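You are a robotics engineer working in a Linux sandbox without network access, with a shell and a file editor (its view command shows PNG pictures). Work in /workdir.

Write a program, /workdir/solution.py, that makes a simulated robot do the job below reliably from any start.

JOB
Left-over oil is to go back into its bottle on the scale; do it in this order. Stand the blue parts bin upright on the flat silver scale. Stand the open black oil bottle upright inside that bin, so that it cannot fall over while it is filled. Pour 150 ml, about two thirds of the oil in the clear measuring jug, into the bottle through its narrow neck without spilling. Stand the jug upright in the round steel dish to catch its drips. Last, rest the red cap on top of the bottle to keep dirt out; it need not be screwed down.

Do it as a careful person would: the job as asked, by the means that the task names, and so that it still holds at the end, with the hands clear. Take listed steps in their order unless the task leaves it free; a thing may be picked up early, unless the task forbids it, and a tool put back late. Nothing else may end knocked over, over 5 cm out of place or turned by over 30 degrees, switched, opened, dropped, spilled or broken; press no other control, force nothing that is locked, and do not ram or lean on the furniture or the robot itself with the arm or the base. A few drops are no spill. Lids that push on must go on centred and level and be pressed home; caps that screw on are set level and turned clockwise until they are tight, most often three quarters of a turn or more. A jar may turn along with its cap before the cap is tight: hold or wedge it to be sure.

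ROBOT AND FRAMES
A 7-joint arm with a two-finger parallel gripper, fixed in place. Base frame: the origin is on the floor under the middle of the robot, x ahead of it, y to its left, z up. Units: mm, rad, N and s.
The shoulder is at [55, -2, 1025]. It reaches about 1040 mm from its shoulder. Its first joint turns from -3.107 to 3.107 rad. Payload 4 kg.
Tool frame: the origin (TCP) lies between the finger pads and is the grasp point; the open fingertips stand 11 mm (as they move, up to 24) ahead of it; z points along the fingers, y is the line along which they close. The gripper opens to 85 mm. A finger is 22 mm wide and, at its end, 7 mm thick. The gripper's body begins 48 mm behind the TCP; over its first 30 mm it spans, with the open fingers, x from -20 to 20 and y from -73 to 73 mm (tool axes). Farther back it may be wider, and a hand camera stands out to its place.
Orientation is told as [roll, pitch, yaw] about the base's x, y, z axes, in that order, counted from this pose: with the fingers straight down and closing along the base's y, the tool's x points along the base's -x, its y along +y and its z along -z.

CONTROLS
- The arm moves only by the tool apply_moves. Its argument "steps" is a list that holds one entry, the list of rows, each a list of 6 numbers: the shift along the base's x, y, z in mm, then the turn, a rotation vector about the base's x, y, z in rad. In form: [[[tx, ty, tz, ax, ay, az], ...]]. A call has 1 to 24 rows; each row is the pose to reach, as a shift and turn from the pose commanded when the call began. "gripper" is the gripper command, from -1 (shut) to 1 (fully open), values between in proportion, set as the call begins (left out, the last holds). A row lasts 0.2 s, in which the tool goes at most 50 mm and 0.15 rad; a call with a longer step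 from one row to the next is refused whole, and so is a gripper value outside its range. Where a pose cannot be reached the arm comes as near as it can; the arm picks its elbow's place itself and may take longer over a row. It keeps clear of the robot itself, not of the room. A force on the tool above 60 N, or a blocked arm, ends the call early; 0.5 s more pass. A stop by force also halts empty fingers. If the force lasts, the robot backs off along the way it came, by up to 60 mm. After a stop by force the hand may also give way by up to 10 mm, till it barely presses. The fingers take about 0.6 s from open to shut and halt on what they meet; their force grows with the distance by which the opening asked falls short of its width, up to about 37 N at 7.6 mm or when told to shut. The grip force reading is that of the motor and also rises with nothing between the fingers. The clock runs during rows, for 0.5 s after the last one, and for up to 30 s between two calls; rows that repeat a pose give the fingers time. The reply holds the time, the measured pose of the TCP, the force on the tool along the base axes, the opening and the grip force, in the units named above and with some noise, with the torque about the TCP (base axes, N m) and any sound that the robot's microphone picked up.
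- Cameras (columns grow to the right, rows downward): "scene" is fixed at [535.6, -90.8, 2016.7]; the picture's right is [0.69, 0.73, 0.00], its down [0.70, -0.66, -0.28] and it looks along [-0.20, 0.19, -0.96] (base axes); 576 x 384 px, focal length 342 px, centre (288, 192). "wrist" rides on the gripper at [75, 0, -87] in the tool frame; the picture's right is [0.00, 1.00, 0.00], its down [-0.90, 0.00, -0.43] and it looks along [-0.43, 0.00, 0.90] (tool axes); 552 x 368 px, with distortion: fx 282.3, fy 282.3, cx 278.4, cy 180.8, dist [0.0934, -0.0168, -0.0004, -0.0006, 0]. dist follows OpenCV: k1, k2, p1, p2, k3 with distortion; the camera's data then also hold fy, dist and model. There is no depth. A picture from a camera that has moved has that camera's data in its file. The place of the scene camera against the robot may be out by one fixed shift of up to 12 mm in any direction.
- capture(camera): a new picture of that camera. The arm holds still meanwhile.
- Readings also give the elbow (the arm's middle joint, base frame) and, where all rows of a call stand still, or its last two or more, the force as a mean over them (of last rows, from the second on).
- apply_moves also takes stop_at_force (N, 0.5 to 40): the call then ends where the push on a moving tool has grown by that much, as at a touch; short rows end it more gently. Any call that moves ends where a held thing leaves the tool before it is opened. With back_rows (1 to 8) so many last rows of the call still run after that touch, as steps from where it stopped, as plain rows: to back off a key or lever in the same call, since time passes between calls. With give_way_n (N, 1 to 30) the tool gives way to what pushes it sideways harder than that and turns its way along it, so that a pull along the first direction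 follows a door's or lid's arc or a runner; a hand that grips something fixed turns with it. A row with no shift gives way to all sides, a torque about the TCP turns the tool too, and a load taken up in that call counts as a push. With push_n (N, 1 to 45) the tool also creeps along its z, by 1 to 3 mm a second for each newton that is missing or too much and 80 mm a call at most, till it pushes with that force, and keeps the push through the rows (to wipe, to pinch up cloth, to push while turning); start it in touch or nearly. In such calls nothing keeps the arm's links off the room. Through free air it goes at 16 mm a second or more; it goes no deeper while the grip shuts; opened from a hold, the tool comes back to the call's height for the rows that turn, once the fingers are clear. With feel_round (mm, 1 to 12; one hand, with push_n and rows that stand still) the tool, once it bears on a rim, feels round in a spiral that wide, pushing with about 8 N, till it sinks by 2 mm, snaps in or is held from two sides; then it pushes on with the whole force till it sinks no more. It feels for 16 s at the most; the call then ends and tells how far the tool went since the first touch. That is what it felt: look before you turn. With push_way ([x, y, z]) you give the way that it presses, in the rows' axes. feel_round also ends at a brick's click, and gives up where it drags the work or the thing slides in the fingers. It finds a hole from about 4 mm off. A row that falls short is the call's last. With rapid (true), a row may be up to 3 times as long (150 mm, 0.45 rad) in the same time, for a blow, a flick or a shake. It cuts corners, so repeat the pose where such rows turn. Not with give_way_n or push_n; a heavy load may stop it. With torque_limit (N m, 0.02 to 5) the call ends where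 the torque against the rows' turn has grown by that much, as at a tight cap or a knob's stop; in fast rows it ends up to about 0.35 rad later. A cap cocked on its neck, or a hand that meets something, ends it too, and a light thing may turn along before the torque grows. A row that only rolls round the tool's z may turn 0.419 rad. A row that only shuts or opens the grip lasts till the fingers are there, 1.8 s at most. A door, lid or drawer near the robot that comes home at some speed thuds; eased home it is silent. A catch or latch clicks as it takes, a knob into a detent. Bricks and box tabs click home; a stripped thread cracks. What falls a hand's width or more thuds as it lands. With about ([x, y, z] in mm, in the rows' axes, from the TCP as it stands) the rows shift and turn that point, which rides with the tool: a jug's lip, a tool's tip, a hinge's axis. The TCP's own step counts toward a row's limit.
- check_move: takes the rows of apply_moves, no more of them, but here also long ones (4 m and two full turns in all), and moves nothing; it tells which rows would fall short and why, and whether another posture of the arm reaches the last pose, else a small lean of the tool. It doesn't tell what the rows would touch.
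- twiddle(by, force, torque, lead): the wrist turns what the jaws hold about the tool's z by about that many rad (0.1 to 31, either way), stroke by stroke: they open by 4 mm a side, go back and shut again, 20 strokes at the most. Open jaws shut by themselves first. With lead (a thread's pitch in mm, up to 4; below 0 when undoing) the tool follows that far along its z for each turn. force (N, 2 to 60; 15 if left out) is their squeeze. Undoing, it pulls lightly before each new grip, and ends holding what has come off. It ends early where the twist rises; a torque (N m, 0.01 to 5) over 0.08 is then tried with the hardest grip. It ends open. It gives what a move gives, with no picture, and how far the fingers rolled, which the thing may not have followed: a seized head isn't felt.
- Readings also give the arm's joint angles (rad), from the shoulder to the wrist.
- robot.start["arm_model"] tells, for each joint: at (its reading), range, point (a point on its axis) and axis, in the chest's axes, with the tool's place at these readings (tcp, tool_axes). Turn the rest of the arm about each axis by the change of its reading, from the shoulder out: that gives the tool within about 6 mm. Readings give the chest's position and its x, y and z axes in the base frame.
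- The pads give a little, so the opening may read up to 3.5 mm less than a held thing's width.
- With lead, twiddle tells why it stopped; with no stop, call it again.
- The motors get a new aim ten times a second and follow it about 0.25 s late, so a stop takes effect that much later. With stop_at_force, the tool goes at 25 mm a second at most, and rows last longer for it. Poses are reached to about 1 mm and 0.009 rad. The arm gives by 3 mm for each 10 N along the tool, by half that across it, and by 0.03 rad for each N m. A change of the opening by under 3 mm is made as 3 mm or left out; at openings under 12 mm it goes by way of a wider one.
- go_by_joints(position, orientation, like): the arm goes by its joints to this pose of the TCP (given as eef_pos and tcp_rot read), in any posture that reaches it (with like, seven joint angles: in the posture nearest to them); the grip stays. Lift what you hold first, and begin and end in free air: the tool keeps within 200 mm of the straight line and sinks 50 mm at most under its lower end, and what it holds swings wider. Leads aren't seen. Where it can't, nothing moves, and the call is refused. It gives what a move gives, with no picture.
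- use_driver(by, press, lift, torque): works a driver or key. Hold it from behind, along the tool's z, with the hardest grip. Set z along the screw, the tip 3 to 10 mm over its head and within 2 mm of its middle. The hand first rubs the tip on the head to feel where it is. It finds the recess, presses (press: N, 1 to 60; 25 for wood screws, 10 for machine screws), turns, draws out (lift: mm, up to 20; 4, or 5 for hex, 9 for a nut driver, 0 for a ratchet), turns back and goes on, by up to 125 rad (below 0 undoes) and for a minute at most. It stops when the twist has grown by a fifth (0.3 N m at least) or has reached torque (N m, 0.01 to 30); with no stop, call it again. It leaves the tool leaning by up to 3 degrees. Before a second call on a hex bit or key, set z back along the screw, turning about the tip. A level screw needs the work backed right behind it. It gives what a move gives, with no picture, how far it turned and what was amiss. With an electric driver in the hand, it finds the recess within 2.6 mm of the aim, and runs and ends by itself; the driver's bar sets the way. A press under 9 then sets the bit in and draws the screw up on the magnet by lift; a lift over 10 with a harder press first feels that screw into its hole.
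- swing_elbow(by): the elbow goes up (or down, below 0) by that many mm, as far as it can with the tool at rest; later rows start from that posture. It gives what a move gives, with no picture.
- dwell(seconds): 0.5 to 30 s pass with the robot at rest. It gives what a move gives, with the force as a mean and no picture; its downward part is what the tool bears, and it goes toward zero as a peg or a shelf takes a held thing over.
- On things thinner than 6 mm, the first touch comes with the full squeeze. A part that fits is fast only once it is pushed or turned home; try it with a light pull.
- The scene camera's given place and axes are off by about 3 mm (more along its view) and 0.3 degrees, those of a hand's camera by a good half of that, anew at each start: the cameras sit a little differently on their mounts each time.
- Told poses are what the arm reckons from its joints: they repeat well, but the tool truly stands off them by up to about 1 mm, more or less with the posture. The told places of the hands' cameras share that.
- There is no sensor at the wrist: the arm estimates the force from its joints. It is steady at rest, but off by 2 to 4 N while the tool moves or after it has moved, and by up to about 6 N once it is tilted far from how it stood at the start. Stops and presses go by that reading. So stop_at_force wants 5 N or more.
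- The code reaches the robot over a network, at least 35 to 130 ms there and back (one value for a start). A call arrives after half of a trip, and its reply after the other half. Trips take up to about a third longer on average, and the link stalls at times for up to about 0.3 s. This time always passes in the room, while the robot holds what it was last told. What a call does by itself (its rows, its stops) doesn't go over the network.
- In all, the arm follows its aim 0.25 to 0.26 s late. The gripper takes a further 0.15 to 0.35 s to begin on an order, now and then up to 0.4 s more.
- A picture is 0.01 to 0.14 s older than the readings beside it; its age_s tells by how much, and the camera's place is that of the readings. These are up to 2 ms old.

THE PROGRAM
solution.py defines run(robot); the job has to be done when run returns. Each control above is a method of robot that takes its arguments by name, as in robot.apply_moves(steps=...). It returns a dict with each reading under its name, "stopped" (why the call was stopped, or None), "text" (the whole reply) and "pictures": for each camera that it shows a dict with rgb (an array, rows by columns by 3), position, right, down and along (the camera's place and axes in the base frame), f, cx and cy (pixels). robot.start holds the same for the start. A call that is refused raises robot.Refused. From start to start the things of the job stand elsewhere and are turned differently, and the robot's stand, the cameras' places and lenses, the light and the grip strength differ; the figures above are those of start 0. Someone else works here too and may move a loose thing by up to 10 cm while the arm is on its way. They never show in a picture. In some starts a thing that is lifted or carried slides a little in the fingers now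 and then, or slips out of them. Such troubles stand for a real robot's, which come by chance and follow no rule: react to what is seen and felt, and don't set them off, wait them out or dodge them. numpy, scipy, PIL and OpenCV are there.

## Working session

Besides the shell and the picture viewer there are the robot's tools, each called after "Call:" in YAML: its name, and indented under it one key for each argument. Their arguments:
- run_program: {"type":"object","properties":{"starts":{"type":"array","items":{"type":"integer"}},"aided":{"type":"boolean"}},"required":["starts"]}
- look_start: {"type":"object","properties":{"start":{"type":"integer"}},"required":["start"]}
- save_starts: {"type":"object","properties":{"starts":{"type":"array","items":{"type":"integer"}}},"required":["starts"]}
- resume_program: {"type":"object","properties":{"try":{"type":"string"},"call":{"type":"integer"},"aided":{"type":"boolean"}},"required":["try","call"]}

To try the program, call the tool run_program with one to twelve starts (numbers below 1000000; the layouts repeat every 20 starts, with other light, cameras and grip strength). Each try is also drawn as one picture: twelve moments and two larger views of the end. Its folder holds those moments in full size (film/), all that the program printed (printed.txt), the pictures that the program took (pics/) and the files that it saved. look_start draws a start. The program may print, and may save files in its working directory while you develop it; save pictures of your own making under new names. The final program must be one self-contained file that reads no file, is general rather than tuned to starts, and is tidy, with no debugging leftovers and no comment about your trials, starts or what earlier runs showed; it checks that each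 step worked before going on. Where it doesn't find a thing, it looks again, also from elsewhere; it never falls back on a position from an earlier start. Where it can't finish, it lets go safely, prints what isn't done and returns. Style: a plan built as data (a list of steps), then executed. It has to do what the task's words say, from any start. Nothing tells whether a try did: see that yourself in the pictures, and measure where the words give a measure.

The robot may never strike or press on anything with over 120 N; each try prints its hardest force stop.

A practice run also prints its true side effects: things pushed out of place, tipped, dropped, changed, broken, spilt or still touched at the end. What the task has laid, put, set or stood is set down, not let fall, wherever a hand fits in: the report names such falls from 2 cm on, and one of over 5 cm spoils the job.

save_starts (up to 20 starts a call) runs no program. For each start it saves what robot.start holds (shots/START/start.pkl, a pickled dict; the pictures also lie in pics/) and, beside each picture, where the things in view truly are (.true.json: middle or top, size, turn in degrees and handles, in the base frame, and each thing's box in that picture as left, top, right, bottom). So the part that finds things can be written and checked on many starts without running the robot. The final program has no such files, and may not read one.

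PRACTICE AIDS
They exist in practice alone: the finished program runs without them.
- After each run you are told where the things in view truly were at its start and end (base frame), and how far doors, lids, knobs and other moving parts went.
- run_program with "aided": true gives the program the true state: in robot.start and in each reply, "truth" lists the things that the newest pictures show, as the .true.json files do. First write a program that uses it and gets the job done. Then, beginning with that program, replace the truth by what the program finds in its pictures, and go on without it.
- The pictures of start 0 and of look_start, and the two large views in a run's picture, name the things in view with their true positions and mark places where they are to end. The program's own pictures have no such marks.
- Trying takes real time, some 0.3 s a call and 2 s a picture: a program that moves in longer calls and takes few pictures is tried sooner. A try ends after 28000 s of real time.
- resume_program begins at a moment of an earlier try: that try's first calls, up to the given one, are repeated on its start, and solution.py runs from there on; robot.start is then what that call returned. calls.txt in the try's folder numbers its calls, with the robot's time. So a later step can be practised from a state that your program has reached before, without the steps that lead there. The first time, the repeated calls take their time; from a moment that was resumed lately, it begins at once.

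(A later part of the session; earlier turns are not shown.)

```bash
cd /workdir/src && cat d_job.py
```

```text
# ---------------------------------------------------------------- the job

@dataclass
class Option:
    """One way to make a move: its cost so far, the tool's route, and what it stands for."""
    cost: float
    route: list
    choice: object = None


def drawn_back(T, distance):
    return T @ pose(-Z * distance)


def level_distance(A, B):
    return np.linalg.norm(A[:2, 3] - B[:2, 3])


def top_of(name, T):
    return placed(T, Z * SOLIDS[name][-1][2])


class Job:
    def __init__(self, robot):
        self.arm = Arm(robot)
        self.things = {}                     # name: pose, as it last stood
        self.held = self.grip = None         # the thing in the hand, and the tool's pose in its frame
        self.way_out = []                    # leads the empty hand away from the thing it is at
        self.tare, self.poured, self.tilt, self.weighed = None, 0.0, None, True

    # ---- choosing moves

    def others(self, *but):
        things = {name: T for name, T in self.things.items() if name not in (*but, self.held)}
        return dict(things, robot=pose(self.arm.model.shoulder))

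    def carried(self):
        return self.arm.pose @ inverse(self.grip)

    @staticmethod
    def load(name, grip):
        """The hand with a thing in it, as balls in the tool frame."""
        return np.vstack([hand_balls(HANDLING[name].thickness[1]), moved_balls(inverse(grip), skin(name))])

    def cheapest(self, options, what, joints):
        """The cheapest option in reach from the given joints, or else from any; and the posture to begin it in."""
        options = sorted((o for o in options if o.cost < 100), key=lambda o: o.cost)
        best, least, posture = None, 40.0, None
        for first in range(0, len(options), 64):
            batch = options[first:first + 64]
            if batch[0].cost + 1 > least:
                break
            strain, postures = self.arm.model.rate([o.route for o in batch], joints)
            costs = strain + [o.cost for o in batch]
            if costs.min() < least:
                best, least, posture = batch[costs.argmin()], costs.min(), postures[costs.argmin()]
        if best is None:
            raise Trouble(f"found no way to {what}")
        return best, posture

    def choose(self, options, what):
        """The best option. An empty hand also goes to where its route begins, in the posture that suits it."""
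        best, posture = self.cheapest(options, what, self.arm.joints if self.held else None)
        if not self.held:
            self.back_out()
            self.arm.jump(best.route[0], posture)
        return best

    def back_out(self):
        """Draws the empty hand back from the thing it is at, and raises it into free air."""
        way, self.way_out = self.way_out, []
        self.arm.move(*way, speed=90)
        here = self.arm.pose
        if here[2, 3] > FREE_AIR - 10:
            return
        outward = unit(self.arm.model.wrist(here) * (1, 1, 0))
        options = []
        for inward in (-80, 0, 80, 160):
            for lean in (0, 0.3, 0.6):
                leaning = turned_about(here[:3, 3], turn(np.cross(outward, Z), lean)) @ here
                route = [here, shifted(at_height(leaning, FREE_AIR), -inward * outward)]
                crowded = crowding(between(*route, [0.3, 1]), hand_balls(self.arm.width), self.others())
                options.append(Option(abs(inward) / 80 + 2 * lean + min(crowded, 25), route))
        self.arm.move(self.cheapest(options, "raise the hand", self.arm.joints)[0].route[1])

    # ---- looking

    def scene_picture(self):
        return Picture(self.arm.capture("scene"), arm_blocks(self.arm.model, self.arm.joints))

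    def wrist_picture(self):
        hiding = finger_blocks(self.arm.pose, self.arm.width)
        if self.held:
            hiding.append(placed(self.carried(), skin(self.held)[:, :3]))
        return Picture(self.arm.capture("wrist"), hiding)

    def viewpoints(self, point, heights):
        """Tool poses from which the wrist camera has a clear view of a point, each with its cost."""
        if self.held:
            steeper = -np.sign(self.grip[1, 2])
            aims = [(steeper * aside, down) for aside in (0.15, 0.4) for down in (-0.35, -0.15, 0.05)]
            holds = [(turn(Z, yaw) @ turn(X, roll * steeper) @ turn(Y, pitch) @ self.grip[:3, :3], 2 * roll)
                     for yaw in all_round(18) for roll in (0, 0.35, 0.7) for pitch in (-0.35, 0, 0.35)]
        else:
            aims = [(0, -0.1)]
            holds = [(tool_axes(heading, lean), 0) for heading in all_round(12) for lean in (0.35, 0.6, 0.85)]
        for (axes, cost), aim, height in itertools.product(holds, aims, heights):
            ray = axes @ unit(np.append(aim, 1) @ CAMERA_AXES)
            if -ray[2] > 0.62:
                distance = (point[2] - BENCH - height) / ray[2]
                T = pose(point - distance * ray - axes @ CAMERA_AT, axes)
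                blocking = dict(self.others(), **({self.held: T @ inverse(self.grip)} if self.held else {}))
                if gap(point - np.outer(np.arange(60, distance - 40, 20), ray), blocking).min() > 18:
                    yield T, cost + distance / 40 + 15 * (1 + ray[2]) - 8

    def view(self, point, what, heights=(390, 440), dislike=lambda T: 0):
        """Brings the wrist camera to where it sees a point; gives the way back."""
        here, options = self.arm.pose, []
        balls = self.load(self.held, self.grip) if self.held else hand_balls(85)
        for T, cost in self.viewpoints(point, heights):
            if placed(T, balls[:, :3])[:, 2].min() < BENCH + 50:
                continue
            if self.held:
                over = at_height(T, max(T[2, 3], here[2, 3]))
                options.append(Option(cost + dislike(T) + apart(here, T)[1], [here, at_height(here, over[2, 3]), over, T]))
            else:
                options.append(Option(cost + dislike(T), [self.arm.model.perch(T), T]))
        options = sorted(options, key=lambda o: o.cost)[:900]
        for option in options:
            option.cost += crowding(option.route[bool(self.held):], balls, self.others())
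        route = self.choose(options, f"look at {what}").route
        if not self.held and self.arm.width < 80:
            self.arm.grip(85)
        self.arm.move(*route[1:])
        return route[-2::-1]

    def levels(self, name):
        """The heights at which a thing may stand, the one it is thought to be at first."""
        levels = [self.things[name][2, 3]] if name in self.things else []
        levels.append(BENCH)
        if name in HANDLING and HANDLING[name].target in self.things:
            levels.append((self.things[HANDLING[name].target] @ HANDLING[name].rests[0][0])[2, 3])
        return [z for i, z in enumerate(levels) if all(abs(z - other) > 6 for other in levels[:i])]

    def surveyed(self, picture, name, level):
        """The places at which a scene picture shows a thing."""
        fits = sightings(picture, name, at_height(pose(self.arm.model.shoulder), level)[:3, 3], 950, 7)
        return [fit.pose for fit in fits if fit.match > LOOKS[name].sure]

    def survey(self):
        """Learns where all the things stand."""
        picture = self.scene_picture()
        for name in LOOKS:
            for T in self.surveyed(picture, name, BENCH)[:1]:
                self.things[name] = T
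        for name in LOOKS:
            if name not in self.things:
                self.inspect(name)

    def likely_places(self, name):
        """Where a thing was last, then wherever else the cameras show it as the hand roams over the bench."""
        levels = self.levels(name)
        if name in self.things:
            yield self.things.pop(name)
        middle = np.mean([T[:2, 3] for T in self.things.values()] or [(500, 0)], 0)
        for swing, reach in ((0, 450), (0.7, 450), (-0.7, 450), (0, 700), (0.6, 700), (-0.6, 700)):
            lookout = turn(Z, math.atan2(middle[1], middle[0]) + swing) @ (reach, 0, BENCH)
            try:
                self.view(lookout, "the bench", (480,))
            except Trouble:
                continue
            scene, wrist = self.scene_picture(), self.wrist_picture()
            for level in levels:
                fits = sightings(wrist, name, lookout + Z * (level - BENCH), 450, 5)
                yield from [fit.pose for fit in fits if fit.match > LOOKS[name].sure][:1]
                yield from self.surveyed(scene, name, level)[:1]

    def look_down(self, name, dislike=lambda T: 0):
        """Looks at a thing from above and notes its pose; tells whether it was there."""
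        near = self.things[name]
        self.view(top_of(name, near), f"the {name}", dislike=dislike)
        picture = self.wrist_picture()
        for level in self.levels(name):
            fit = best_fit(picture, name, at_height(near, level))
            if fit.match > LOOKS[name].sure:
                self.things[name] = fit.pose
                return level_distance(near, fit.pose) < 40 or self.look_down(name, dislike)
        return False

    def inspect(self, name):
        """Finds a thing's pose with the wrist camera."""
        for T in self.likely_places(name):
            self.things[name] = T
            if self.look_down(name):
                return
            del self.things[name]
        raise Trouble(f"did not find the {name}")

    def pinpoint(self, name):
        """Finds a thing's pose from two sides, so that the camera's slight offset on its mount drops out."""
        self.inspect(name)
        first, side = self.things[name], self.arm.pose[:3, 1]
        if not self.look_down(name, lambda T: 8 * (1 + T[:3, 1] @ side)) or level_distance(first, self.things[name]) > 10:
            raise Trouble(f"the {name} did not stay in its place")
        a, b, u, v = (complex(*p[:2]) for p in (first[:3, 3], self.things[name][:3, 3], side, self.arm.pose[:3, 1]))
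        middle = (a * v - b * u) / (v - u) if abs(v - u) > 1 else (a + b) / 2
        self.things[name][:2, 3] = middle.real, middle.imag

    def has_moved(self, name):
        """Whether a thing is gone from its place, as far as the wrist camera sees from where it is."""
        picture, T = self.wrist_picture(), self.things[name]
        there, best = settle(picture, name, T), best_fit(picture, name, T)
        if level_distance(best.pose, T) > 20 and best.match > max(there.match + 0.1, LOOKS[name].sure):
            self.things[name] = best.pose
            return True
        return there.match < 0.8 * LOOKS[name].sure or level_distance(there.pose, T) > 8

    # ---- picking and placing

    def carry(self, name, grip, start, goal, rim):
        """The best way to bring a held thing from the tool pose `start` over a rim of some height to a goal."""
        balls, here, ways = self.load(name, grip), start @ inverse(grip), []
        lowest = max(here[2, 3], rim + 45)
        for height in sorted({lowest, max(lowest, BENCH + 190), max(lowest, BENCH + 285)}):
            route = [at_height(here, height) @ grip, at_height(goal, height) @ grip, at_height(goal, rim + 45) @ grip]
            crowded = crowding(route, balls, self.others(name))
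            ways.append(Option(crowded + (height - lowest) / 100 + 0.3 * apart(here, goal)[1], [start, *route, goal @ grip]))
            if not crowded:
                break
        best = min(ways, key=lambda o: o.cost)
        best.cost += crowding(best.route[-2:], balls, self.others(name, *BENEATH[name]))
        return best

    def carries(self, name, grip, start):
        """Ways to carry a held thing to its place."""
        how, options = HANDLING[name], []
        target = self.things[how.target]
        for rest, cost in how.rests:
            way = self.carry(name, grip, start, target @ rest, top_of(how.target, target)[2])
            options.append(Option(way.cost + cost, way.route, rest))
        return options

    def pours(self, name, grip, start):
        """Ways to carry the jug from the tool pose `start` to the bottle and tilt it there."""
        mouth, balls, options = placed(self.things["bottle"], MOUTH), self.load(name, grip), []
        for yaw in all_round(24):
            poses = [pouring_pose(mouth, yaw, tilt) @ grip for tilt in np.radians([0, 20, 40, 55, 70, 84])]
            route = [start, at_height(start, max(start[2, 3], poses[0][2, 3])), poses[0],
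                     jug_over(mouth, yaw, 30) @ grip, *poses]
            cost = crowding(route[1:], balls, self.others(name, "bottle")) + apart(start, poses[0])[1]
            options.append(Option(cost, route, yaw))
        return options

    def approach(self, name, onward):
        """Brings the open fingers round a thing, in a grip that suits the moves that `onward` offers."""
        how, start, options = HANDLING[name], self.things[name], []
        for grip, cost in how.grips:
            T = start @ grip
            hover = drawn_back(T, how.standoffs[0])
            route = [self.arm.model.perch(hover), hover, T]
            cost += crowding(route, hand_balls(how.opening), self.others(name))
            cost += crowding(route[:2], hand_balls(how.opening), {name: start})
            if cost < 100:
                options += [Option(cost + o.cost, route + o.route, grip)
                            for o in onward(name, how.loaded(grip), shifted(T, Z * LIFT))]
        grip = self.choose(options, f"take the {name}").choice
        self.arm.grip(how.opening)
        for standoff in how.standoffs:
            self.arm.move(drawn_back(start @ grip, standoff))
            self.way_out = [drawn_back(start @ grip, how.standoffs[0])]
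            if self.has_moved(name):
                raise Trouble(f"the {name} is no longer where it was")
        self.arm.move(drawn_back(start @ grip, 45), speed=90)
        self.arm.move(start @ grip, speed=25, stop_at_force=12.0)
        return grip

    def pick(self, name, onward):
        how = HANDLING[name]
        (self.pinpoint if how.snug else self.inspect)(name)
        grip = self.approach(name, onward)
        self.arm.grip(how.squeeze)
        self.held, self.grip, self.way_out = name, how.loaded(grip), []
        self.check_grip()
        self.arm.move(shifted(self.arm.pose, Z * LIFT), speed=40)
        self.check_grip()

    def holding(self):
        least, most = HANDLING[self.held].thickness
        return least < self.arm.width < most

    def check_grip(self):
        if not self.holding():
            raise Trouble(f"the fingers do not hold the {self.held}")

    def lower(self, goal, above):
        """Lowers the held thing from some height over a pose till it touches; gives how much too high it then is."""
        self.arm.move(shifted(goal @ self.grip, Z * above), speed=70)
        touched = self.arm.touch_down(above + 12)
        self.check_grip()
        if not touched:
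            raise Trouble(f"the {self.held} met nothing beneath it")
        return self.carried()[2, 3] - goal[2, 3]

    def seat(self, goal):
        """Feels for the place at which a snug thing slips over the rim beneath it, lifting it between the tries."""
        first = self.lower(goal, 30)
        height = first
        for shift in [*HONEYCOMB[1:], HONEYCOMB[0]]:
            if height < max(12, first - 8):
                return
            self.arm.move(shifted(self.arm.pose, Z * 6), speed=40)
            height = self.lower(shifted(goal, shift), first + 5)

    def put(self, name):
        """Carries the held thing to its place, lowers it till it stands, and lets go."""
        how = HANDLING[name]
        best = self.choose(self.carries(name, self.grip, self.arm.pose), f"carry the {name}")
        self.arm.move(*best.route[1:-1], speed=130)
        self.check_grip()
        self.check_target(name)
        goal = self.things[how.target] @ best.choice
        if how.snug:
            self.seat(goal)
        else:
            self.lower(goal, 30)
        self.release(self.carried() if how.snug else goal)

    def check_target(self, name):
        pass

    def release(self, where):
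        self.things[self.held] = standing(*where[:3, 3], yaw_of(where))
        self.arm.grip(HANDLING[self.held].opening)
        self.held, self.way_out = None, [drawn_back(self.arm.pose, 70)]

    def transfer(self, name):
        how = HANDLING[name]
        if self.held != name:
            (self.pinpoint if how.snug else self.inspect)(how.target)
            self.pick(name, self.carries)
        self.put(name)

    def in_place(self, name):
        """Whether a thing stands upright where it belongs."""
        how = HANDLING[name]
        self.inspect(name)
        T, target = self.things[name], self.things[how.target]
        return any(level_distance(T, target @ rest) < how.leeway and -6 < T[2, 3] - (target @ rest)[2, 3] < 25
                   for rest, _ in how.rests)

    # ---- pouring

    def weigh(self):
        """Reads the scale, from further places where the display is not plain."""
        eyes = []
        for _ in range(4):
            way = self.view(placed(self.things["scale"], DISPLAY), "the display", range(220, 470, 40), lambda T: sum(
                10 * max(0, 1 - np.linalg.norm(placed(T, CAMERA_AT) - eye) / 150) for eye in eyes))
            grams = grams_shown(self.wrist_picture(), self.things["scale"])
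            eyes.append(placed(self.arm.pose, CAMERA_AT))
            self.arm.move(*way)
            if grams is not None:
                return grams
        raise Trouble("could not read the scale")

    def tap_bottle(self, yaw):
        """Touches the mouth lightly with the jug's foot. That tells how far the jug has slid, and wakes the scale."""
        mouth = placed(self.things["bottle"], MOUTH)
        slid = self.lower(jug_over(mouth, yaw, 0), 30)
        self.grip = pose(Z * slid) @ self.grip
        self.arm.move(jug_over(mouth, yaw, 30) @ self.grip, pouring_pose(mouth, yaw, 0) @ self.grip, speed=90)

    def tilt_jug(self, yaw, tilt, rate):
        mouth, now = placed(self.things["bottle"], MOUTH), math.acos(min(1, self.carried()[2, 2]))
        tilts = np.linspace(now, tilt, math.ceil(abs(tilt - now) / rate / 0.2) + 2)
        self.arm.follow([pouring_pose(mouth, yaw, t) @ self.grip for t in tilts[1:]])

    def bring_jug(self):
        """Holds the jug ready beside the mouth; gives the way that it faces."""
        best = self.choose(self.pours("jug", self.grip, self.arm.pose), "pour")
        self.arm.move(*best.route[1:3], speed=130)
        self.tap_bottle(best.choice)
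        return best.choice

    def pour_portion(self, tilt):
        yaw = self.bring_jug()
        brink = DRY_TILT if self.tilt is None else self.tilt - 0.06
        self.weighed = False
        try:
            self.tilt_jug(yaw, brink, 0.28)
            self.tilt_jug(yaw, tilt, 0.025)
            self.tilt = tilt
            self.arm.wait(6)
        finally:
            self.tilt_jug(yaw, 0, 0.3)
        self.tap_bottle(yaw)

    def note_weight(self):
        poured = self.weigh() - self.tare
        if not self.poured < poured < self.poured + 2 * OIL_TO_POUR:
            raise Trouble("the scale does not show the oil that was poured")
        self.poured, self.weighed = poured, True

    def pour(self, name):
        """Pours in portions, and weighs after each."""
        if self.held != name:
            self.pinpoint("bottle")
            if self.tare is None:
                self.tare = self.weigh()
            self.inspect(HANDLING[name].target)
            self.pick(name, self.pours)
        if not self.weighed:
            self.bring_jug()
            self.note_weight()
        while self.poured < OIL_TO_POUR - 5 and (self.tilt or 0) < TILTS[-1]:
            self.pour_portion(next_tilt(self.tilt, OIL_TO_POUR - self.poured))
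            self.note_weight()

    def poured_enough(self, _):
        return self.poured >= OIL_TO_POUR - 5

    # ---- when a step goes wrong

    def recover(self):
        """Gets to where a step can begin anew."""
        if self.held and self.holding():
            self.arm.move(shifted(self.arm.pose, Z * 20), speed=40)
        elif self.held:
            self.release(at_height(self.carried(), self.things[self.held][2, 3]))

    def let_go(self):
        """Sets a held thing back where it stood, and takes the hand clear."""
        if self.held:
            home = self.things[self.held]
            way = self.carry(self.held, self.grip, self.arm.pose, home, home[2, 3] + 20)
            self.arm.move(*self.choose([way], f"put the {self.held} back").route[1:-1], speed=130)
            self.lower(home, 30)
            self.release(home)
        self.back_out()


# ---------------------------------------------------------------- the plan

class Step(NamedTuple):
    words: str
    thing: str
    do: Callable
    worked: Callable


PLAN = [
    Step("stand the bin on the scale", "bin", Job.transfer, Job.in_place),
    Step("stand the bottle in the bin", "bottle", Job.transfer, Job.in_place),
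    Step("pour 150 ml of oil into the bottle", "jug", Job.pour, Job.poured_enough),
    Step("stand the jug in the dish", "jug", Job.transfer, Job.in_place),
    Step("rest the cap on the bottle", "cap", Job.transfer, Job.in_place),
]
ATTEMPTS = 5


def carry_out(job, step, mishaps):
    """Tries a step till its check passes; tells whether it did."""
    for _ in range(ATTEMPTS):
        try:
            step.do(job, step.thing)
            if step.worked(job, step.thing):
                return True
            print(f"Could not yet {step.words}: its check failed.")
        except mishaps as mishap:
            print(f"Could not yet {step.words}: {mishap}.")
            job.recover()
    return False


def run(robot):
    job, left, mishaps = Job(robot), list(PLAN), (Trouble, robot.Refused)
    try:
        job.survey()
        while left and carry_out(job, left[0], mishaps):
            left.pop(0)
    except mishaps as mishap:
        print(f"Stopped: {mishap}.")
    try:
        job.let_go()
    except mishaps as mishap:
        print(f"Could not take the hand clear: {mishap}.")
    print(f"Poured {job.poured / OIL_DENSITY:.0f} ml by the scale.")
    print("Not done: " + "; ".join(step.words for step in left) + "." if left else "All steps are done.")
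```

```bash
cd /workdir/src && cat c_vision.py c_vision2.py c_ocr.py
```

```text
# ---------------------------------------------------------------- pictures

class Picture:
    """A camera's picture, split into channels that hardly depend on brightness and colour cast."""

    def __init__(self, data, hiding=()):
        self.eye = np.array(data["position"], float)
        self.axes = np.array([data["right"], data["down"], data["along"]], float)
        self.focal = np.array([data["f"], data.get("fy", data["f"])])
        self.centre = np.array([data["cx"], data["cy"]]) - 0.5
        self.lens = data.get("dist", (0, 0, 0, 0, 0))
        self.rgb = np.asarray(data["rgb"], np.float32)
        red, green, blue = np.moveaxis(np.log(cv2.GaussianBlur(self.rgb, (0, 0), 0.6) + 15), 2, 0)
        self.channels = {"light": (red + green + blue) / 3, "warm light": red, "cold light": blue, "blue": blue - red,
                         "red": red - green, "yellow": green - blue, "green": green - (red + blue) / 2}
        self.open = np.ones(red.shape, np.float32)
        self.open[:2] = self.open[-2:] = self.open[:, :2] = self.open[:, -2:] = 0
        for corners in hiding:
            cv2.fillConvexPoly(self.open, cv2.convexHull(np.round(self.project(corners)).astype(np.int32)), 0)
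        self.blurred = {}

    def project(self, points):
        local = (points - self.eye) @ self.axes.T
        x, y = np.moveaxis(local[..., :2] / np.maximum(local[..., 2:], 5), -1, 0)
        k1, k2, p1, p2, k3 = self.lens
        r2 = np.minimum(x * x + y * y, 2.5)
        gain = 1 + r2 * (k1 + r2 * (k2 + r2 * k3))
        bent = [x * gain + 2 * p1 * x * y + p2 * (r2 + 2 * x * x), y * gain + p1 * (r2 + 2 * y * y) + 2 * p2 * x * y]
        return np.stack(bent, -1) * self.focal + self.centre

    def zoom(self, point):
        """Pixels to the mm at a point."""
        return self.focal[0] / max((point - self.eye) @ self.axes[2], 40)

    def grain(self, point, size=0.8):
        """The blur, in pixels, that suits details of a size in mm at a point."""
        return max(0.75, round(4 * size * self.zoom(point)) / 4)

    @staticmethod
    def sample(image, pixels):
        flat = pixels.astype(np.float32).reshape(-1, pixels.shape[-2], 2)
        return cv2.remap(image, flat, None, cv2.INTER_LINEAR).reshape(pixels.shape[:-1] + image.shape[2:])

    def channel(self, name, blur):
        if (name, blur) not in self.blurred:
            self.blurred[name, blur] = cv2.GaussianBlur(self.channels[name], (0, 0), blur)
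        return self.blurred[name, blur]

    def normals(self, T, stroke):
        """Where a stroke of a thing at pose T lies in the picture, and the way outwards from it."""
        pixels = self.project(placed(T, stroke.points))
        along = unit(self.project(placed(T, stroke.points + stroke.tangents)) - pixels + 1e-9)
        return pixels, np.stack([-along[:, 1], along[:, 0]], 1)

    def contrast(self, cue, pixels, normals, blur):
        """How clearly the picture shows a cue at these places; about 1 or more where it is plain."""
        image, reach = self.channel(cue.channel, blur), (blur + 0.8) * normals
        inside, outside = self.sample(image, pixels - reach), self.sample(image, pixels + reach)
        if cue.kind == "line":
            return (self.sample(image, pixels) - (inside + outside) / 2 - 0.3 * np.abs(inside - outside)) / cue.size
        return np.abs(inside - outside) / cue.size if cue.kind == "edge" else (inside - outside) / cue.size

    def sharpness(self, cue, pixels, normals, blur):
        """From 0 to 1, how far a cue is plain, peaks at these very places, and runs along the contour."""
        here, before, beyond = (np.maximum(self.contrast(cue, pixels + step * (blur + 2) * normals, normals, blur), 0)
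                                for step in (0, -1, 1))
        askew = np.abs(self.contrast(cue, pixels, normals[:, ::-1] * (1, -1), blur))
        return np.tanh(1.5 * here) * np.clip(1.5 - (np.maximum(before, beyond) + 1.8 * askew) / (here + 1e-6), 0, 1)


# ---------------------------------------------------------------- how the things look

@dataclass(frozen=True)
class Cue:
    """A "step" of this size from outside to inside, an "edge" either way, or a thin "line"."""
    channel: str
    size: float
    kind: str = "step"


@dataclass
class Stroke:
    """Points along a contour in a thing's frame; seen from the camera, its inside lies to the left."""
    cue: Cue
    points: np.ndarray
    tangents: np.ndarray
    weight: float = 1.0
    exact: bool = True


def closed(line):
    return np.vstack([line, line[:1]])


def loop(cue, corners, count, steps=None, **more):
    points = spaced(closed(corners), 3 * count, steps)
    return Stroke(cue, points[1::3], unit(points[2::3] - points[::3]), **more)


def ring(radius, z, x=0.0):
    return rounded(radius, radius, radius, z, 48, x)


def block(*ranges):
    return np.stack(np.meshgrid(*ranges), -1).reshape(-1, 3).astype(float)


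def silhouette(cue, parts, eye, count, **more):
    """The outline of a union of convex parts, as seen from `eye`."""
    along = unit(np.vstack(parts).mean(0) - eye)
    right = unit(np.cross(along, (0.3, 0.9, 0.1)))
    axes = np.array([right, np.cross(along, right), along])

    def flat(points):
        local = (points - eye) @ axes.T
        return 1000 * local[:, :2] / np.maximum(local[:, 2:], 5)

    rims = [part[cv2.convexHull(flat(part).astype(np.float32), clockwise=True, returnPoints=False)[:, 0]]
            for part in parts]
    steps = [steps_along(closed(flat(rim))) for rim in rims]
    points, tangents = [], []
    for i, rim in enumerate(rims):
        outline = loop(cue, rim, math.ceil(count * sum(steps[i]) / max(map(sum, steps))), steps[i])
        free = np.ones(len(outline.points), bool)
        for other in rims[:i] + rims[i + 1:]:
            corners = flat(other)
            sides, to = unit(np.roll(corners, -1, 0) - corners), flat(outline.points)[:, None] - corners
            free &= (sides[:, 0] * to[..., 1] - sides[:, 1] * to[..., 0]).max(1) > -0.5
        points.append(outline.points[free])
        tangents.append(outline.tangents[free])
    return Stroke(cue, np.vstack(points), np.vstack(tangents), **more)


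BIN_WALLS = [np.vstack([block((64 * side, 75 * side), (-113.5, 113.5), 0), block((64 * side, 74.5 * side), (-117, 117), 124.5)])
             for side in (-1, 1)]
BIN_WALLS += [np.vstack([block((-75, 75), 113.5, 0), block((-74.5, 74.5), (112, 117), 124.5)]),
              np.vstack([block((-75, 75), (-113.5, 113.5), 0), block((-74, 74), (-117, 114), 67)])]
BOTTLE_BODY = np.vstack([rounded(*section, 48) for section in
                         [(51, 24, 16, 0), (54, 26, 18, 8), (55.5, 28.5, 19, 141), (55.5, 25.5, 19, 157), (38, 22.5, 18, 175),
                          (22, 19, 18, 190)]])
BOTTLE_NECK = np.vstack([ring(17, 188), ring(17, 210)])
CAP_SHELL = np.vstack([ring(20, 0), ring(20, 19), ring(18, 22)])
JUG_HANDLE = [np.vstack([block(58, (-10, 10), (127, 139)), block(89, (-10, 10), (125, 134)), block(98, (-10, 10), 122.5)]),
              np.vstack([block((90.5, 99), (-10, 10), 122.5), block((88, 95.5), (-6, 6), 36)])]


def jug_rim():
    angle = all_round(120)
    radius = 59.3 + 11.2 * np.exp(-((angle - math.pi) / 0.3) ** 2)
    return np.stack([radius * np.cos(angle), radius * np.sin(angle), np.full(120, 145.0)], 1)


def bin_strokes(eye):
    return [silhouette(Cue("blue", 0.35), BIN_WALLS, eye, 70)]


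def scale_strokes(eye):
    display, button = rounded(30, 12, 0.1, 18, 40, 1) + (0, -86, 0), ring(9, 21, 56) + (0, -86, 0)
    return [loop(Cue("light", 0.3), rounded(85, 110, 14, 18, 120), 70),
            loop(Cue("green", 0.05), display, 14, weight=0.2, exact=False),
            loop(Cue("light", -0.4), button, 8, weight=0.2)]


def bottle_strokes(eye):
    return [silhouette(Cue("cold light", -0.3), [BOTTLE_BODY, BOTTLE_NECK], eye, 60),
            loop(Cue("cold light", -0.2), ring(16.5, 210), 36, weight=0.6)]


def jug_strokes(eye):
    return [loop(Cue("light", 0.03, "line"), jug_rim(), 120),
            silhouette(Cue("light", 0.08, "edge"), JUG_HANDLE, eye, 30, weight=0.3, exact=False),
            silhouette(Cue("yellow", 0.2), [np.vstack([ring(47, 3), ring(48.3, 31)])], eye, 40, weight=0.7, exact=False)]


def dish_strokes(eye):
    return [loop(Cue("light", 0.25), ring(75.5, 41), 60), loop(Cue("light", 0.15, "edge"), ring(63, 14), 40, weight=0.4)]


def cap_strokes(eye):
    return [silhouette(Cue("red", 0.3), [CAP_SHELL], eye, 48)]


@dataclass(frozen=True)
class Looks:
    strokes: Callable     # the contours for an eye at a given place in the thing's frame
    patch: Cue            # the patch of colour by which it is spotted, with its radius and height
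    radius: float
    height: float
    detail: float         # the size of what a first, coarse search has to make out
    period: float         # the turn after which it looks the same; 0 for a round thing
    sure: float           # the match from which a fit is believed


LOOKS = {
    "bin": Looks(bin_strokes, Cue("blue", 0.35), 100, 100, 4, 2 * math.pi, 0.42),
    "scale": Looks(scale_strokes, Cue("light", 0.4), 95, 18, 4, 2 * math.pi, 0.55),
    "bottle": Looks(bottle_strokes, Cue("warm light", -0.8), 42, 130, 2, math.pi, 0.38),
    "jug": Looks(jug_strokes, Cue("yellow", 0.4), 48, 25, 1.2, 2 * math.pi, 0.22),
    "dish": Looks(dish_strokes, Cue("light", 0.4), 70, 20, 2, 0, 0.3),
    "cap": Looks(cap_strokes, Cue("red", 0.3), 21, 15, 2, 0, 0.45),
}


def strokes_of(name, T, picture):
    return [s for s in LOOKS[name].strokes(placed(inverse(T), picture.eye)) if len(s.points)]


# ---------------------------------------------------------------- fitting shapes to pictures

class Fit(NamedTuple):
    match: float
    pose: np.ndarray


def grid(spread, step, first=X, second=Y):
    """Shifts that fill a disc."""
    line = np.arange(-(spread // step), spread // step + 1) * step
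    a, b = np.meshgrid(line, line)
    inside = np.hypot(a, b) <= spread
    return np.outer(a[inside], first) + np.outer(b[inside], second)


def likeness(picture, name, T, shifts, blur):
    """A rough measure of how well a thing's contours suit the picture, for each shift of pose T."""
    total = np.zeros(len(shifts))
    for stroke in strokes_of(name, T, picture):
        pixels = picture.project(placed(T, stroke.points) + shifts[:, None])
        plain = np.tanh(picture.contrast(stroke.cue, pixels, picture.normals(T, stroke)[1], blur))
        seen = picture.sample(picture.open, pixels)
        total += stroke.weight * (seen * plain + (1 - seen) * 0.15).mean(1)
    return total


def match(picture, name, T):
    """From 0 to 1, how much of a thing's contours shows exactly where pose T puts it."""
    shown = open_share = weight = 0.0
    for stroke in strokes_of(name, T, picture):
        pixels, normals = picture.normals(T, stroke)
        seen = picture.sample(picture.open, pixels)
        sharp = picture.sharpness(stroke.cue, pixels, normals, picture.grain(placed(T, stroke.points[0])))
        shown += stroke.weight * (seen * sharp).mean()
        open_share += stroke.weight * seen.mean()
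        weight += stroke.weight
    return shown / max((open_share + weight / 2) / 1.5, 0.6 * weight)


def refine(picture, name, T, freedoms):
    """Draws a thing's contours onto the edges near them. `freedoms` are small moves of the pose, of about 1 mm."""
    for reach in (4, 4, 3, 2, 2):
        rows, misses = [], []
        for stroke in strokes_of(name, T, picture):
            pixels, normals = picture.normals(T, stroke)
            blur = picture.grain(placed(T, stroke.points[0]))
            across = np.arange(-reach, reach + 0.1, 0.25)
            probes = pixels + max(1, blur) * across[:, None, None] * normals
            plain = picture.contrast(stroke.cue, probes, normals, blur) * (picture.sample(picture.open, probes).min(0) > 0.9)
            peak = (plain * np.exp(-0.5 * (across / reach) ** 2)[:, None]).argmax(0)
            near = np.maximum(plain - 0.6 * plain[peak, np.arange(len(peak))], 0) * (abs(across[:, None] - across[peak]) < 1.6)
            miss = across @ near / (near.sum(0) + 1e-9)
            weight = np.tanh(np.maximum(plain.max(0), 0)) * (1 if stroke.exact else 0.2) / (1 + (2 * miss / reach) ** 2)
            weight = np.sqrt(weight * stroke.weight / len(peak))
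            rows.append(weight[:, None] * np.stack([((picture.project(placed(free(T, 1), stroke.points)) - pixels)
                                                     * normals).sum(1) for free in freedoms], 1))
            misses.append(weight * miss * max(1, blur))
        J = np.vstack(rows)
        amounts = np.linalg.solve(J.T @ J + 1e-3 * np.eye(len(freedoms)), J.T @ np.concatenate(misses))
        for free, amount in zip(freedoms, amounts):
            T = free(T, amount)
    return T


def sliding(way):
    return lambda T, amount: shifted(T, amount * way)


def turning(axis, point=None):
    return lambda T, amount: turned_about(T[:3, 3] if point is None else point, turn(axis, amount / 70)) @ T


def settle(picture, name, T):
    """The fit of a standing thing at about pose T. Its distance is left free, as the camera's place is not exact."""
    sight = unit(placed(T, Z * SOLIDS[name][-1][2]) - picture.eye)
    fitted = refine(picture, name, T, [sliding(X), sliding(Y), sliding(sight / 2)] + [turning(Z)] * bool(LOOKS[name].period))
    sunk = (fitted[2, 3] - T[2, 3]) / sight[2]
    on_level = abs(sunk) < 5 + 0.02 * np.linalg.norm(T[:3, 3] - picture.eye)
    return Fit(match(picture, name, fitted) * on_level, shifted(fitted, -sunk * sight))


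def locate(picture, name, start, spread):
    """The best fit of a standing thing, turned any way, within a distance of `start`."""
    looks = LOOKS[name]
    top = placed(start, Z * SOLIDS[name][-1][2])
    blur = picture.grain(top, looks.detail)
    shifts = grid(spread, 1.5 * max(blur, 1) / picture.zoom(top))
    poses = [start @ standing(0, 0, 0, yaw) for yaw in np.arange(0, looks.period + 0.01, 0.08)]
    scores = np.array([likeness(picture, name, T, shifts, blur) for T in poses])
    best = scores.max(1)
    peaks = sorted(np.flatnonzero(best == ndimage.maximum_filter(best, 5, mode="wrap")), key=lambda i: -best[i])
    fits = [settle(picture, name, shifted(poses[i], shifts[scores[i].argmax()])) for i in peaks[:3]]
    return max(fits, key=lambda fit: fit.match)


def spots(picture, name, centre, spread, count):
    """Places on the level of `centre` where a patch of a thing's colour and size shows, the plainest first."""
    looks = LOOKS[name]
    line = np.arange(-spread - 2 * looks.radius, spread + 2 * looks.radius, looks.radius / 5)
    places = centre + line[:, None, None] * X + line[:, None] * Y
    pixels = picture.project(places + looks.height * Z)
    seen, channel = picture.sample(picture.open, pixels), picture.channel(looks.patch.channel, 1.0)
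    values = np.tanh((picture.sample(channel, pixels) - np.median(channel[picture.open > 0])) / looks.patch.size) * seen
    patch = ndimage.gaussian_filter(values, 2.5) - 0.8 * ndimage.gaussian_filter(values, 7)
    peaks = (patch == ndimage.maximum_filter(patch, 7)) & (patch > 0.05)
    peaks &= np.linalg.norm(places - centre, axis=-1) < spread
    return places[peaks][np.argsort(-patch[peaks])[:count]]


def finger_blocks(tool, opening):
    """Convex pieces that cover the gripper as the wrist camera sees it."""
    half = opening / 2
    tip = 25 - 13 * (opening / 85) ** 2
    pieces = [block((-22, 22), (-66, 66), (-75, -47))]
    for side in (-1, 1):
        pieces += [block((-12, 12), (side * (half - 1), side * (half + 9)), (tip - 40, tip + 1)),
                   block((-14, 14), (side * (half + 4), side * (half + 18)), (tip - 62, tip - 28)),
                   np.vstack([block((-20, 20), (side * (half + 6), side * (half + 27)), tip - 47),
                              block((-20, 20), (side * 12, side * 66), -68)])]
    return [placed(tool, piece) for piece in pieces]


def arm_blocks(model, joints):
    """Convex pieces that cover the arm as the scene camera sees it."""
    at, _, points, _ = model.forward(joints[None])
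    places = [points[0, 0] - 100 * Z, points[0, 1], points[0, 3], points[0, 5], at[0]]
    ball = np.vstack([ring(62, 0), ring(40, 50), ring(40, -50)])
    mast = np.vstack([ring(50, 0), ring(50, 1750)]) + np.append(MAST, 0)
    return [np.vstack([a + ball, b + ball]) for a, b in zip(places, places[1:])] + [mast]


def sightings(picture, name, centre, spread, count):
    """The likeliest places for a thing within `spread` of `centre`, the best first."""
    found = [locate(picture, name, pose(place), max(8 + 0.4 * LOOKS[name].radius, 15 / picture.zoom(place)))
             for place in spots(picture, name, centre, spread, count)]
    return sorted(found, key=lambda fit: -fit.match)


def best_fit(picture, name, near):
    """The best place for a thing at or round about the pose `near`."""
    fits = [locate(picture, name, near, 22), *sightings(picture, name, near[:3, 3], 220, 3)]
    return max(fits, key=lambda fit: fit.match)


# ---------------------------------------------------------------- reading the display

# Bold sans-serif signs as the path of a pen (x, y, x, y, ...), in hundredths of the type size.
SIGNS = {
    "0": (28, 5, 16, 9, 11, 23, 11, 46, 16, 60, 28, 64, 39, 59, 45, 46, 45, 24, 39, 10, 28, 5),
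    "1": (12, 54, 30, 65, 30, 5, 14, 5, 45, 6),
    "2": (11, 55, 15, 61, 28, 64, 40, 60, 44, 48, 39, 38, 16, 18, 8, 6, 45, 5),
    "3": (10, 55, 17, 62, 29, 65, 40, 61, 45, 51, 37, 37, 26, 35, 39, 32, 47, 20, 41, 7, 28, 4, 15, 7, 9, 15),
    "4": (40, 3, 40, 64, 34, 63, 4, 21, 49, 19),
    "5": (43, 66, 12, 66, 12, 37, 21, 40, 31, 42, 44, 36, 48, 23, 40, 8, 28, 6, 16, 7, 10, 15),
    "6": (44, 58, 38, 62, 28, 64, 16, 58, 10, 44, 9, 25, 16, 8, 30, 3, 42, 9, 48, 23, 40, 34, 29, 38, 19, 37, 12, 27),
    "7": (9, 63, 47, 62, 33, 39, 24, 20, 21, 4),
    "8": (27, 35, 16, 40, 10, 52, 16, 62, 28, 65, 40, 62, 45, 52, 37, 38, 26, 36, 17, 35, 8, 19, 15, 7, 28, 4, 41, 7, 47, 20, 38, 34, 29, 37),
    "9": (11, 12, 18, 6, 28, 4, 40, 10, 45, 24, 45, 44, 40, 60, 26, 65, 14, 61, 9, 46, 14, 33, 26, 30, 38, 32, 44, 42),
    "g": (46, 38, 38, 46, 25, 49, 14, 43, 10, 28, 15, 10, 25, 5, 38, 8, 47, 17, 48, 48, 49, 1, 43, -13, 28, -16, 14, -11),
}
PEN, DIGIT_PITCH, SPACE_PITCH = 12, 55.6, 27.8
TEXT_WIDTH = 51.0     # on the display, in mm
TYPE_SIZE = 50        # in pixels, as the text is drawn to be compared


def drawn_sign(sign, blur):
    sheet = np.zeros((104, 64), np.uint8)
    path = np.reshape(SIGNS[sign], (-1, 2)) * (1, -1) + (4, 78)
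    cv2.polylines(sheet, [path], False, 255, PEN)
    sheet = cv2.GaussianBlur(sheet.astype(np.float32), (0, 0), blur)
    return cv2.resize(sheet[8:] if sign == "g" else sheet[2:86], None, fx=0.5, fy=0.5, interpolation=cv2.INTER_AREA)


def ink_on_display(picture, scale, size):
    """The dark strokes on and round the display, seen square on, for a type size in mm."""
    across, up = np.arange(-38, 38, size / TYPE_SIZE), np.arange(19, -19, -size / TYPE_SIZE)
    pixels = picture.project(placed(scale, DISPLAY + across[:, None] * X + up[:, None, None] * Y))
    grey = cv2.remap(picture.rgb.mean(2), pixels.astype(np.float32), None, cv2.INTER_CUBIC)
    paper = cv2.morphologyEx(cv2.GaussianBlur(grey, (0, 0), 1.5), cv2.MORPH_CLOSE, np.ones((17, 17)))
    return 1 - grey / np.maximum(paper, 10)


def reading(picture, scale, digits, blur):
    """(fit, lead over the next best digit, grams) on the assumption that the display shows so many digits."""
    size = TEXT_WIDTH / (digits * DIGIT_PITCH + SPACE_PITCH + 61) * 100
    ink = ink_on_display(picture, scale, size)
    fits = {sign: cv2.dilate(cv2.matchTemplate(ink, drawn_sign(sign, blur), cv2.TM_CCOEFF_NORMED), np.ones((1, 3)))
            for sign in SIGNS}
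    starts = [round(k * DIGIT_PITCH / 2) for k in range(digits)] + [round((digits * DIGIT_PITCH + SPACE_PITCH) / 2)]
    rows, columns = fits["g"].shape[0] - 3, fits["g"].shape[1] - starts[-1]
    cells = np.array([[fits[str(d)][:rows, x:x + columns] for d in range(10)] for x in starts[:-1]])
    total = cells.max(1).sum(0) + fits["g"][3:, starts[-1]:]
    row, column = np.unravel_index(total.argmax(), total.shape)
    cells = cells[..., row, column]
    ranked = np.sort(cells, 1)
    lead = (1 - ranked[:, -2]) / (1 - ranked[:, -1])
    return ranked[:, -1].min(), lead.min(), int("".join(map(str, cells.argmax(1))))


def grams_shown(picture, scale):
    """The number on the scale's display, or None where it is not plain."""
    fit, lead, grams = max(reading(picture, scale, digits, blur) for digits in (3, 4) for blur in (2, 3.5, 5))
    return grams if fit > 0.8 and lead > 1.5 else None
```

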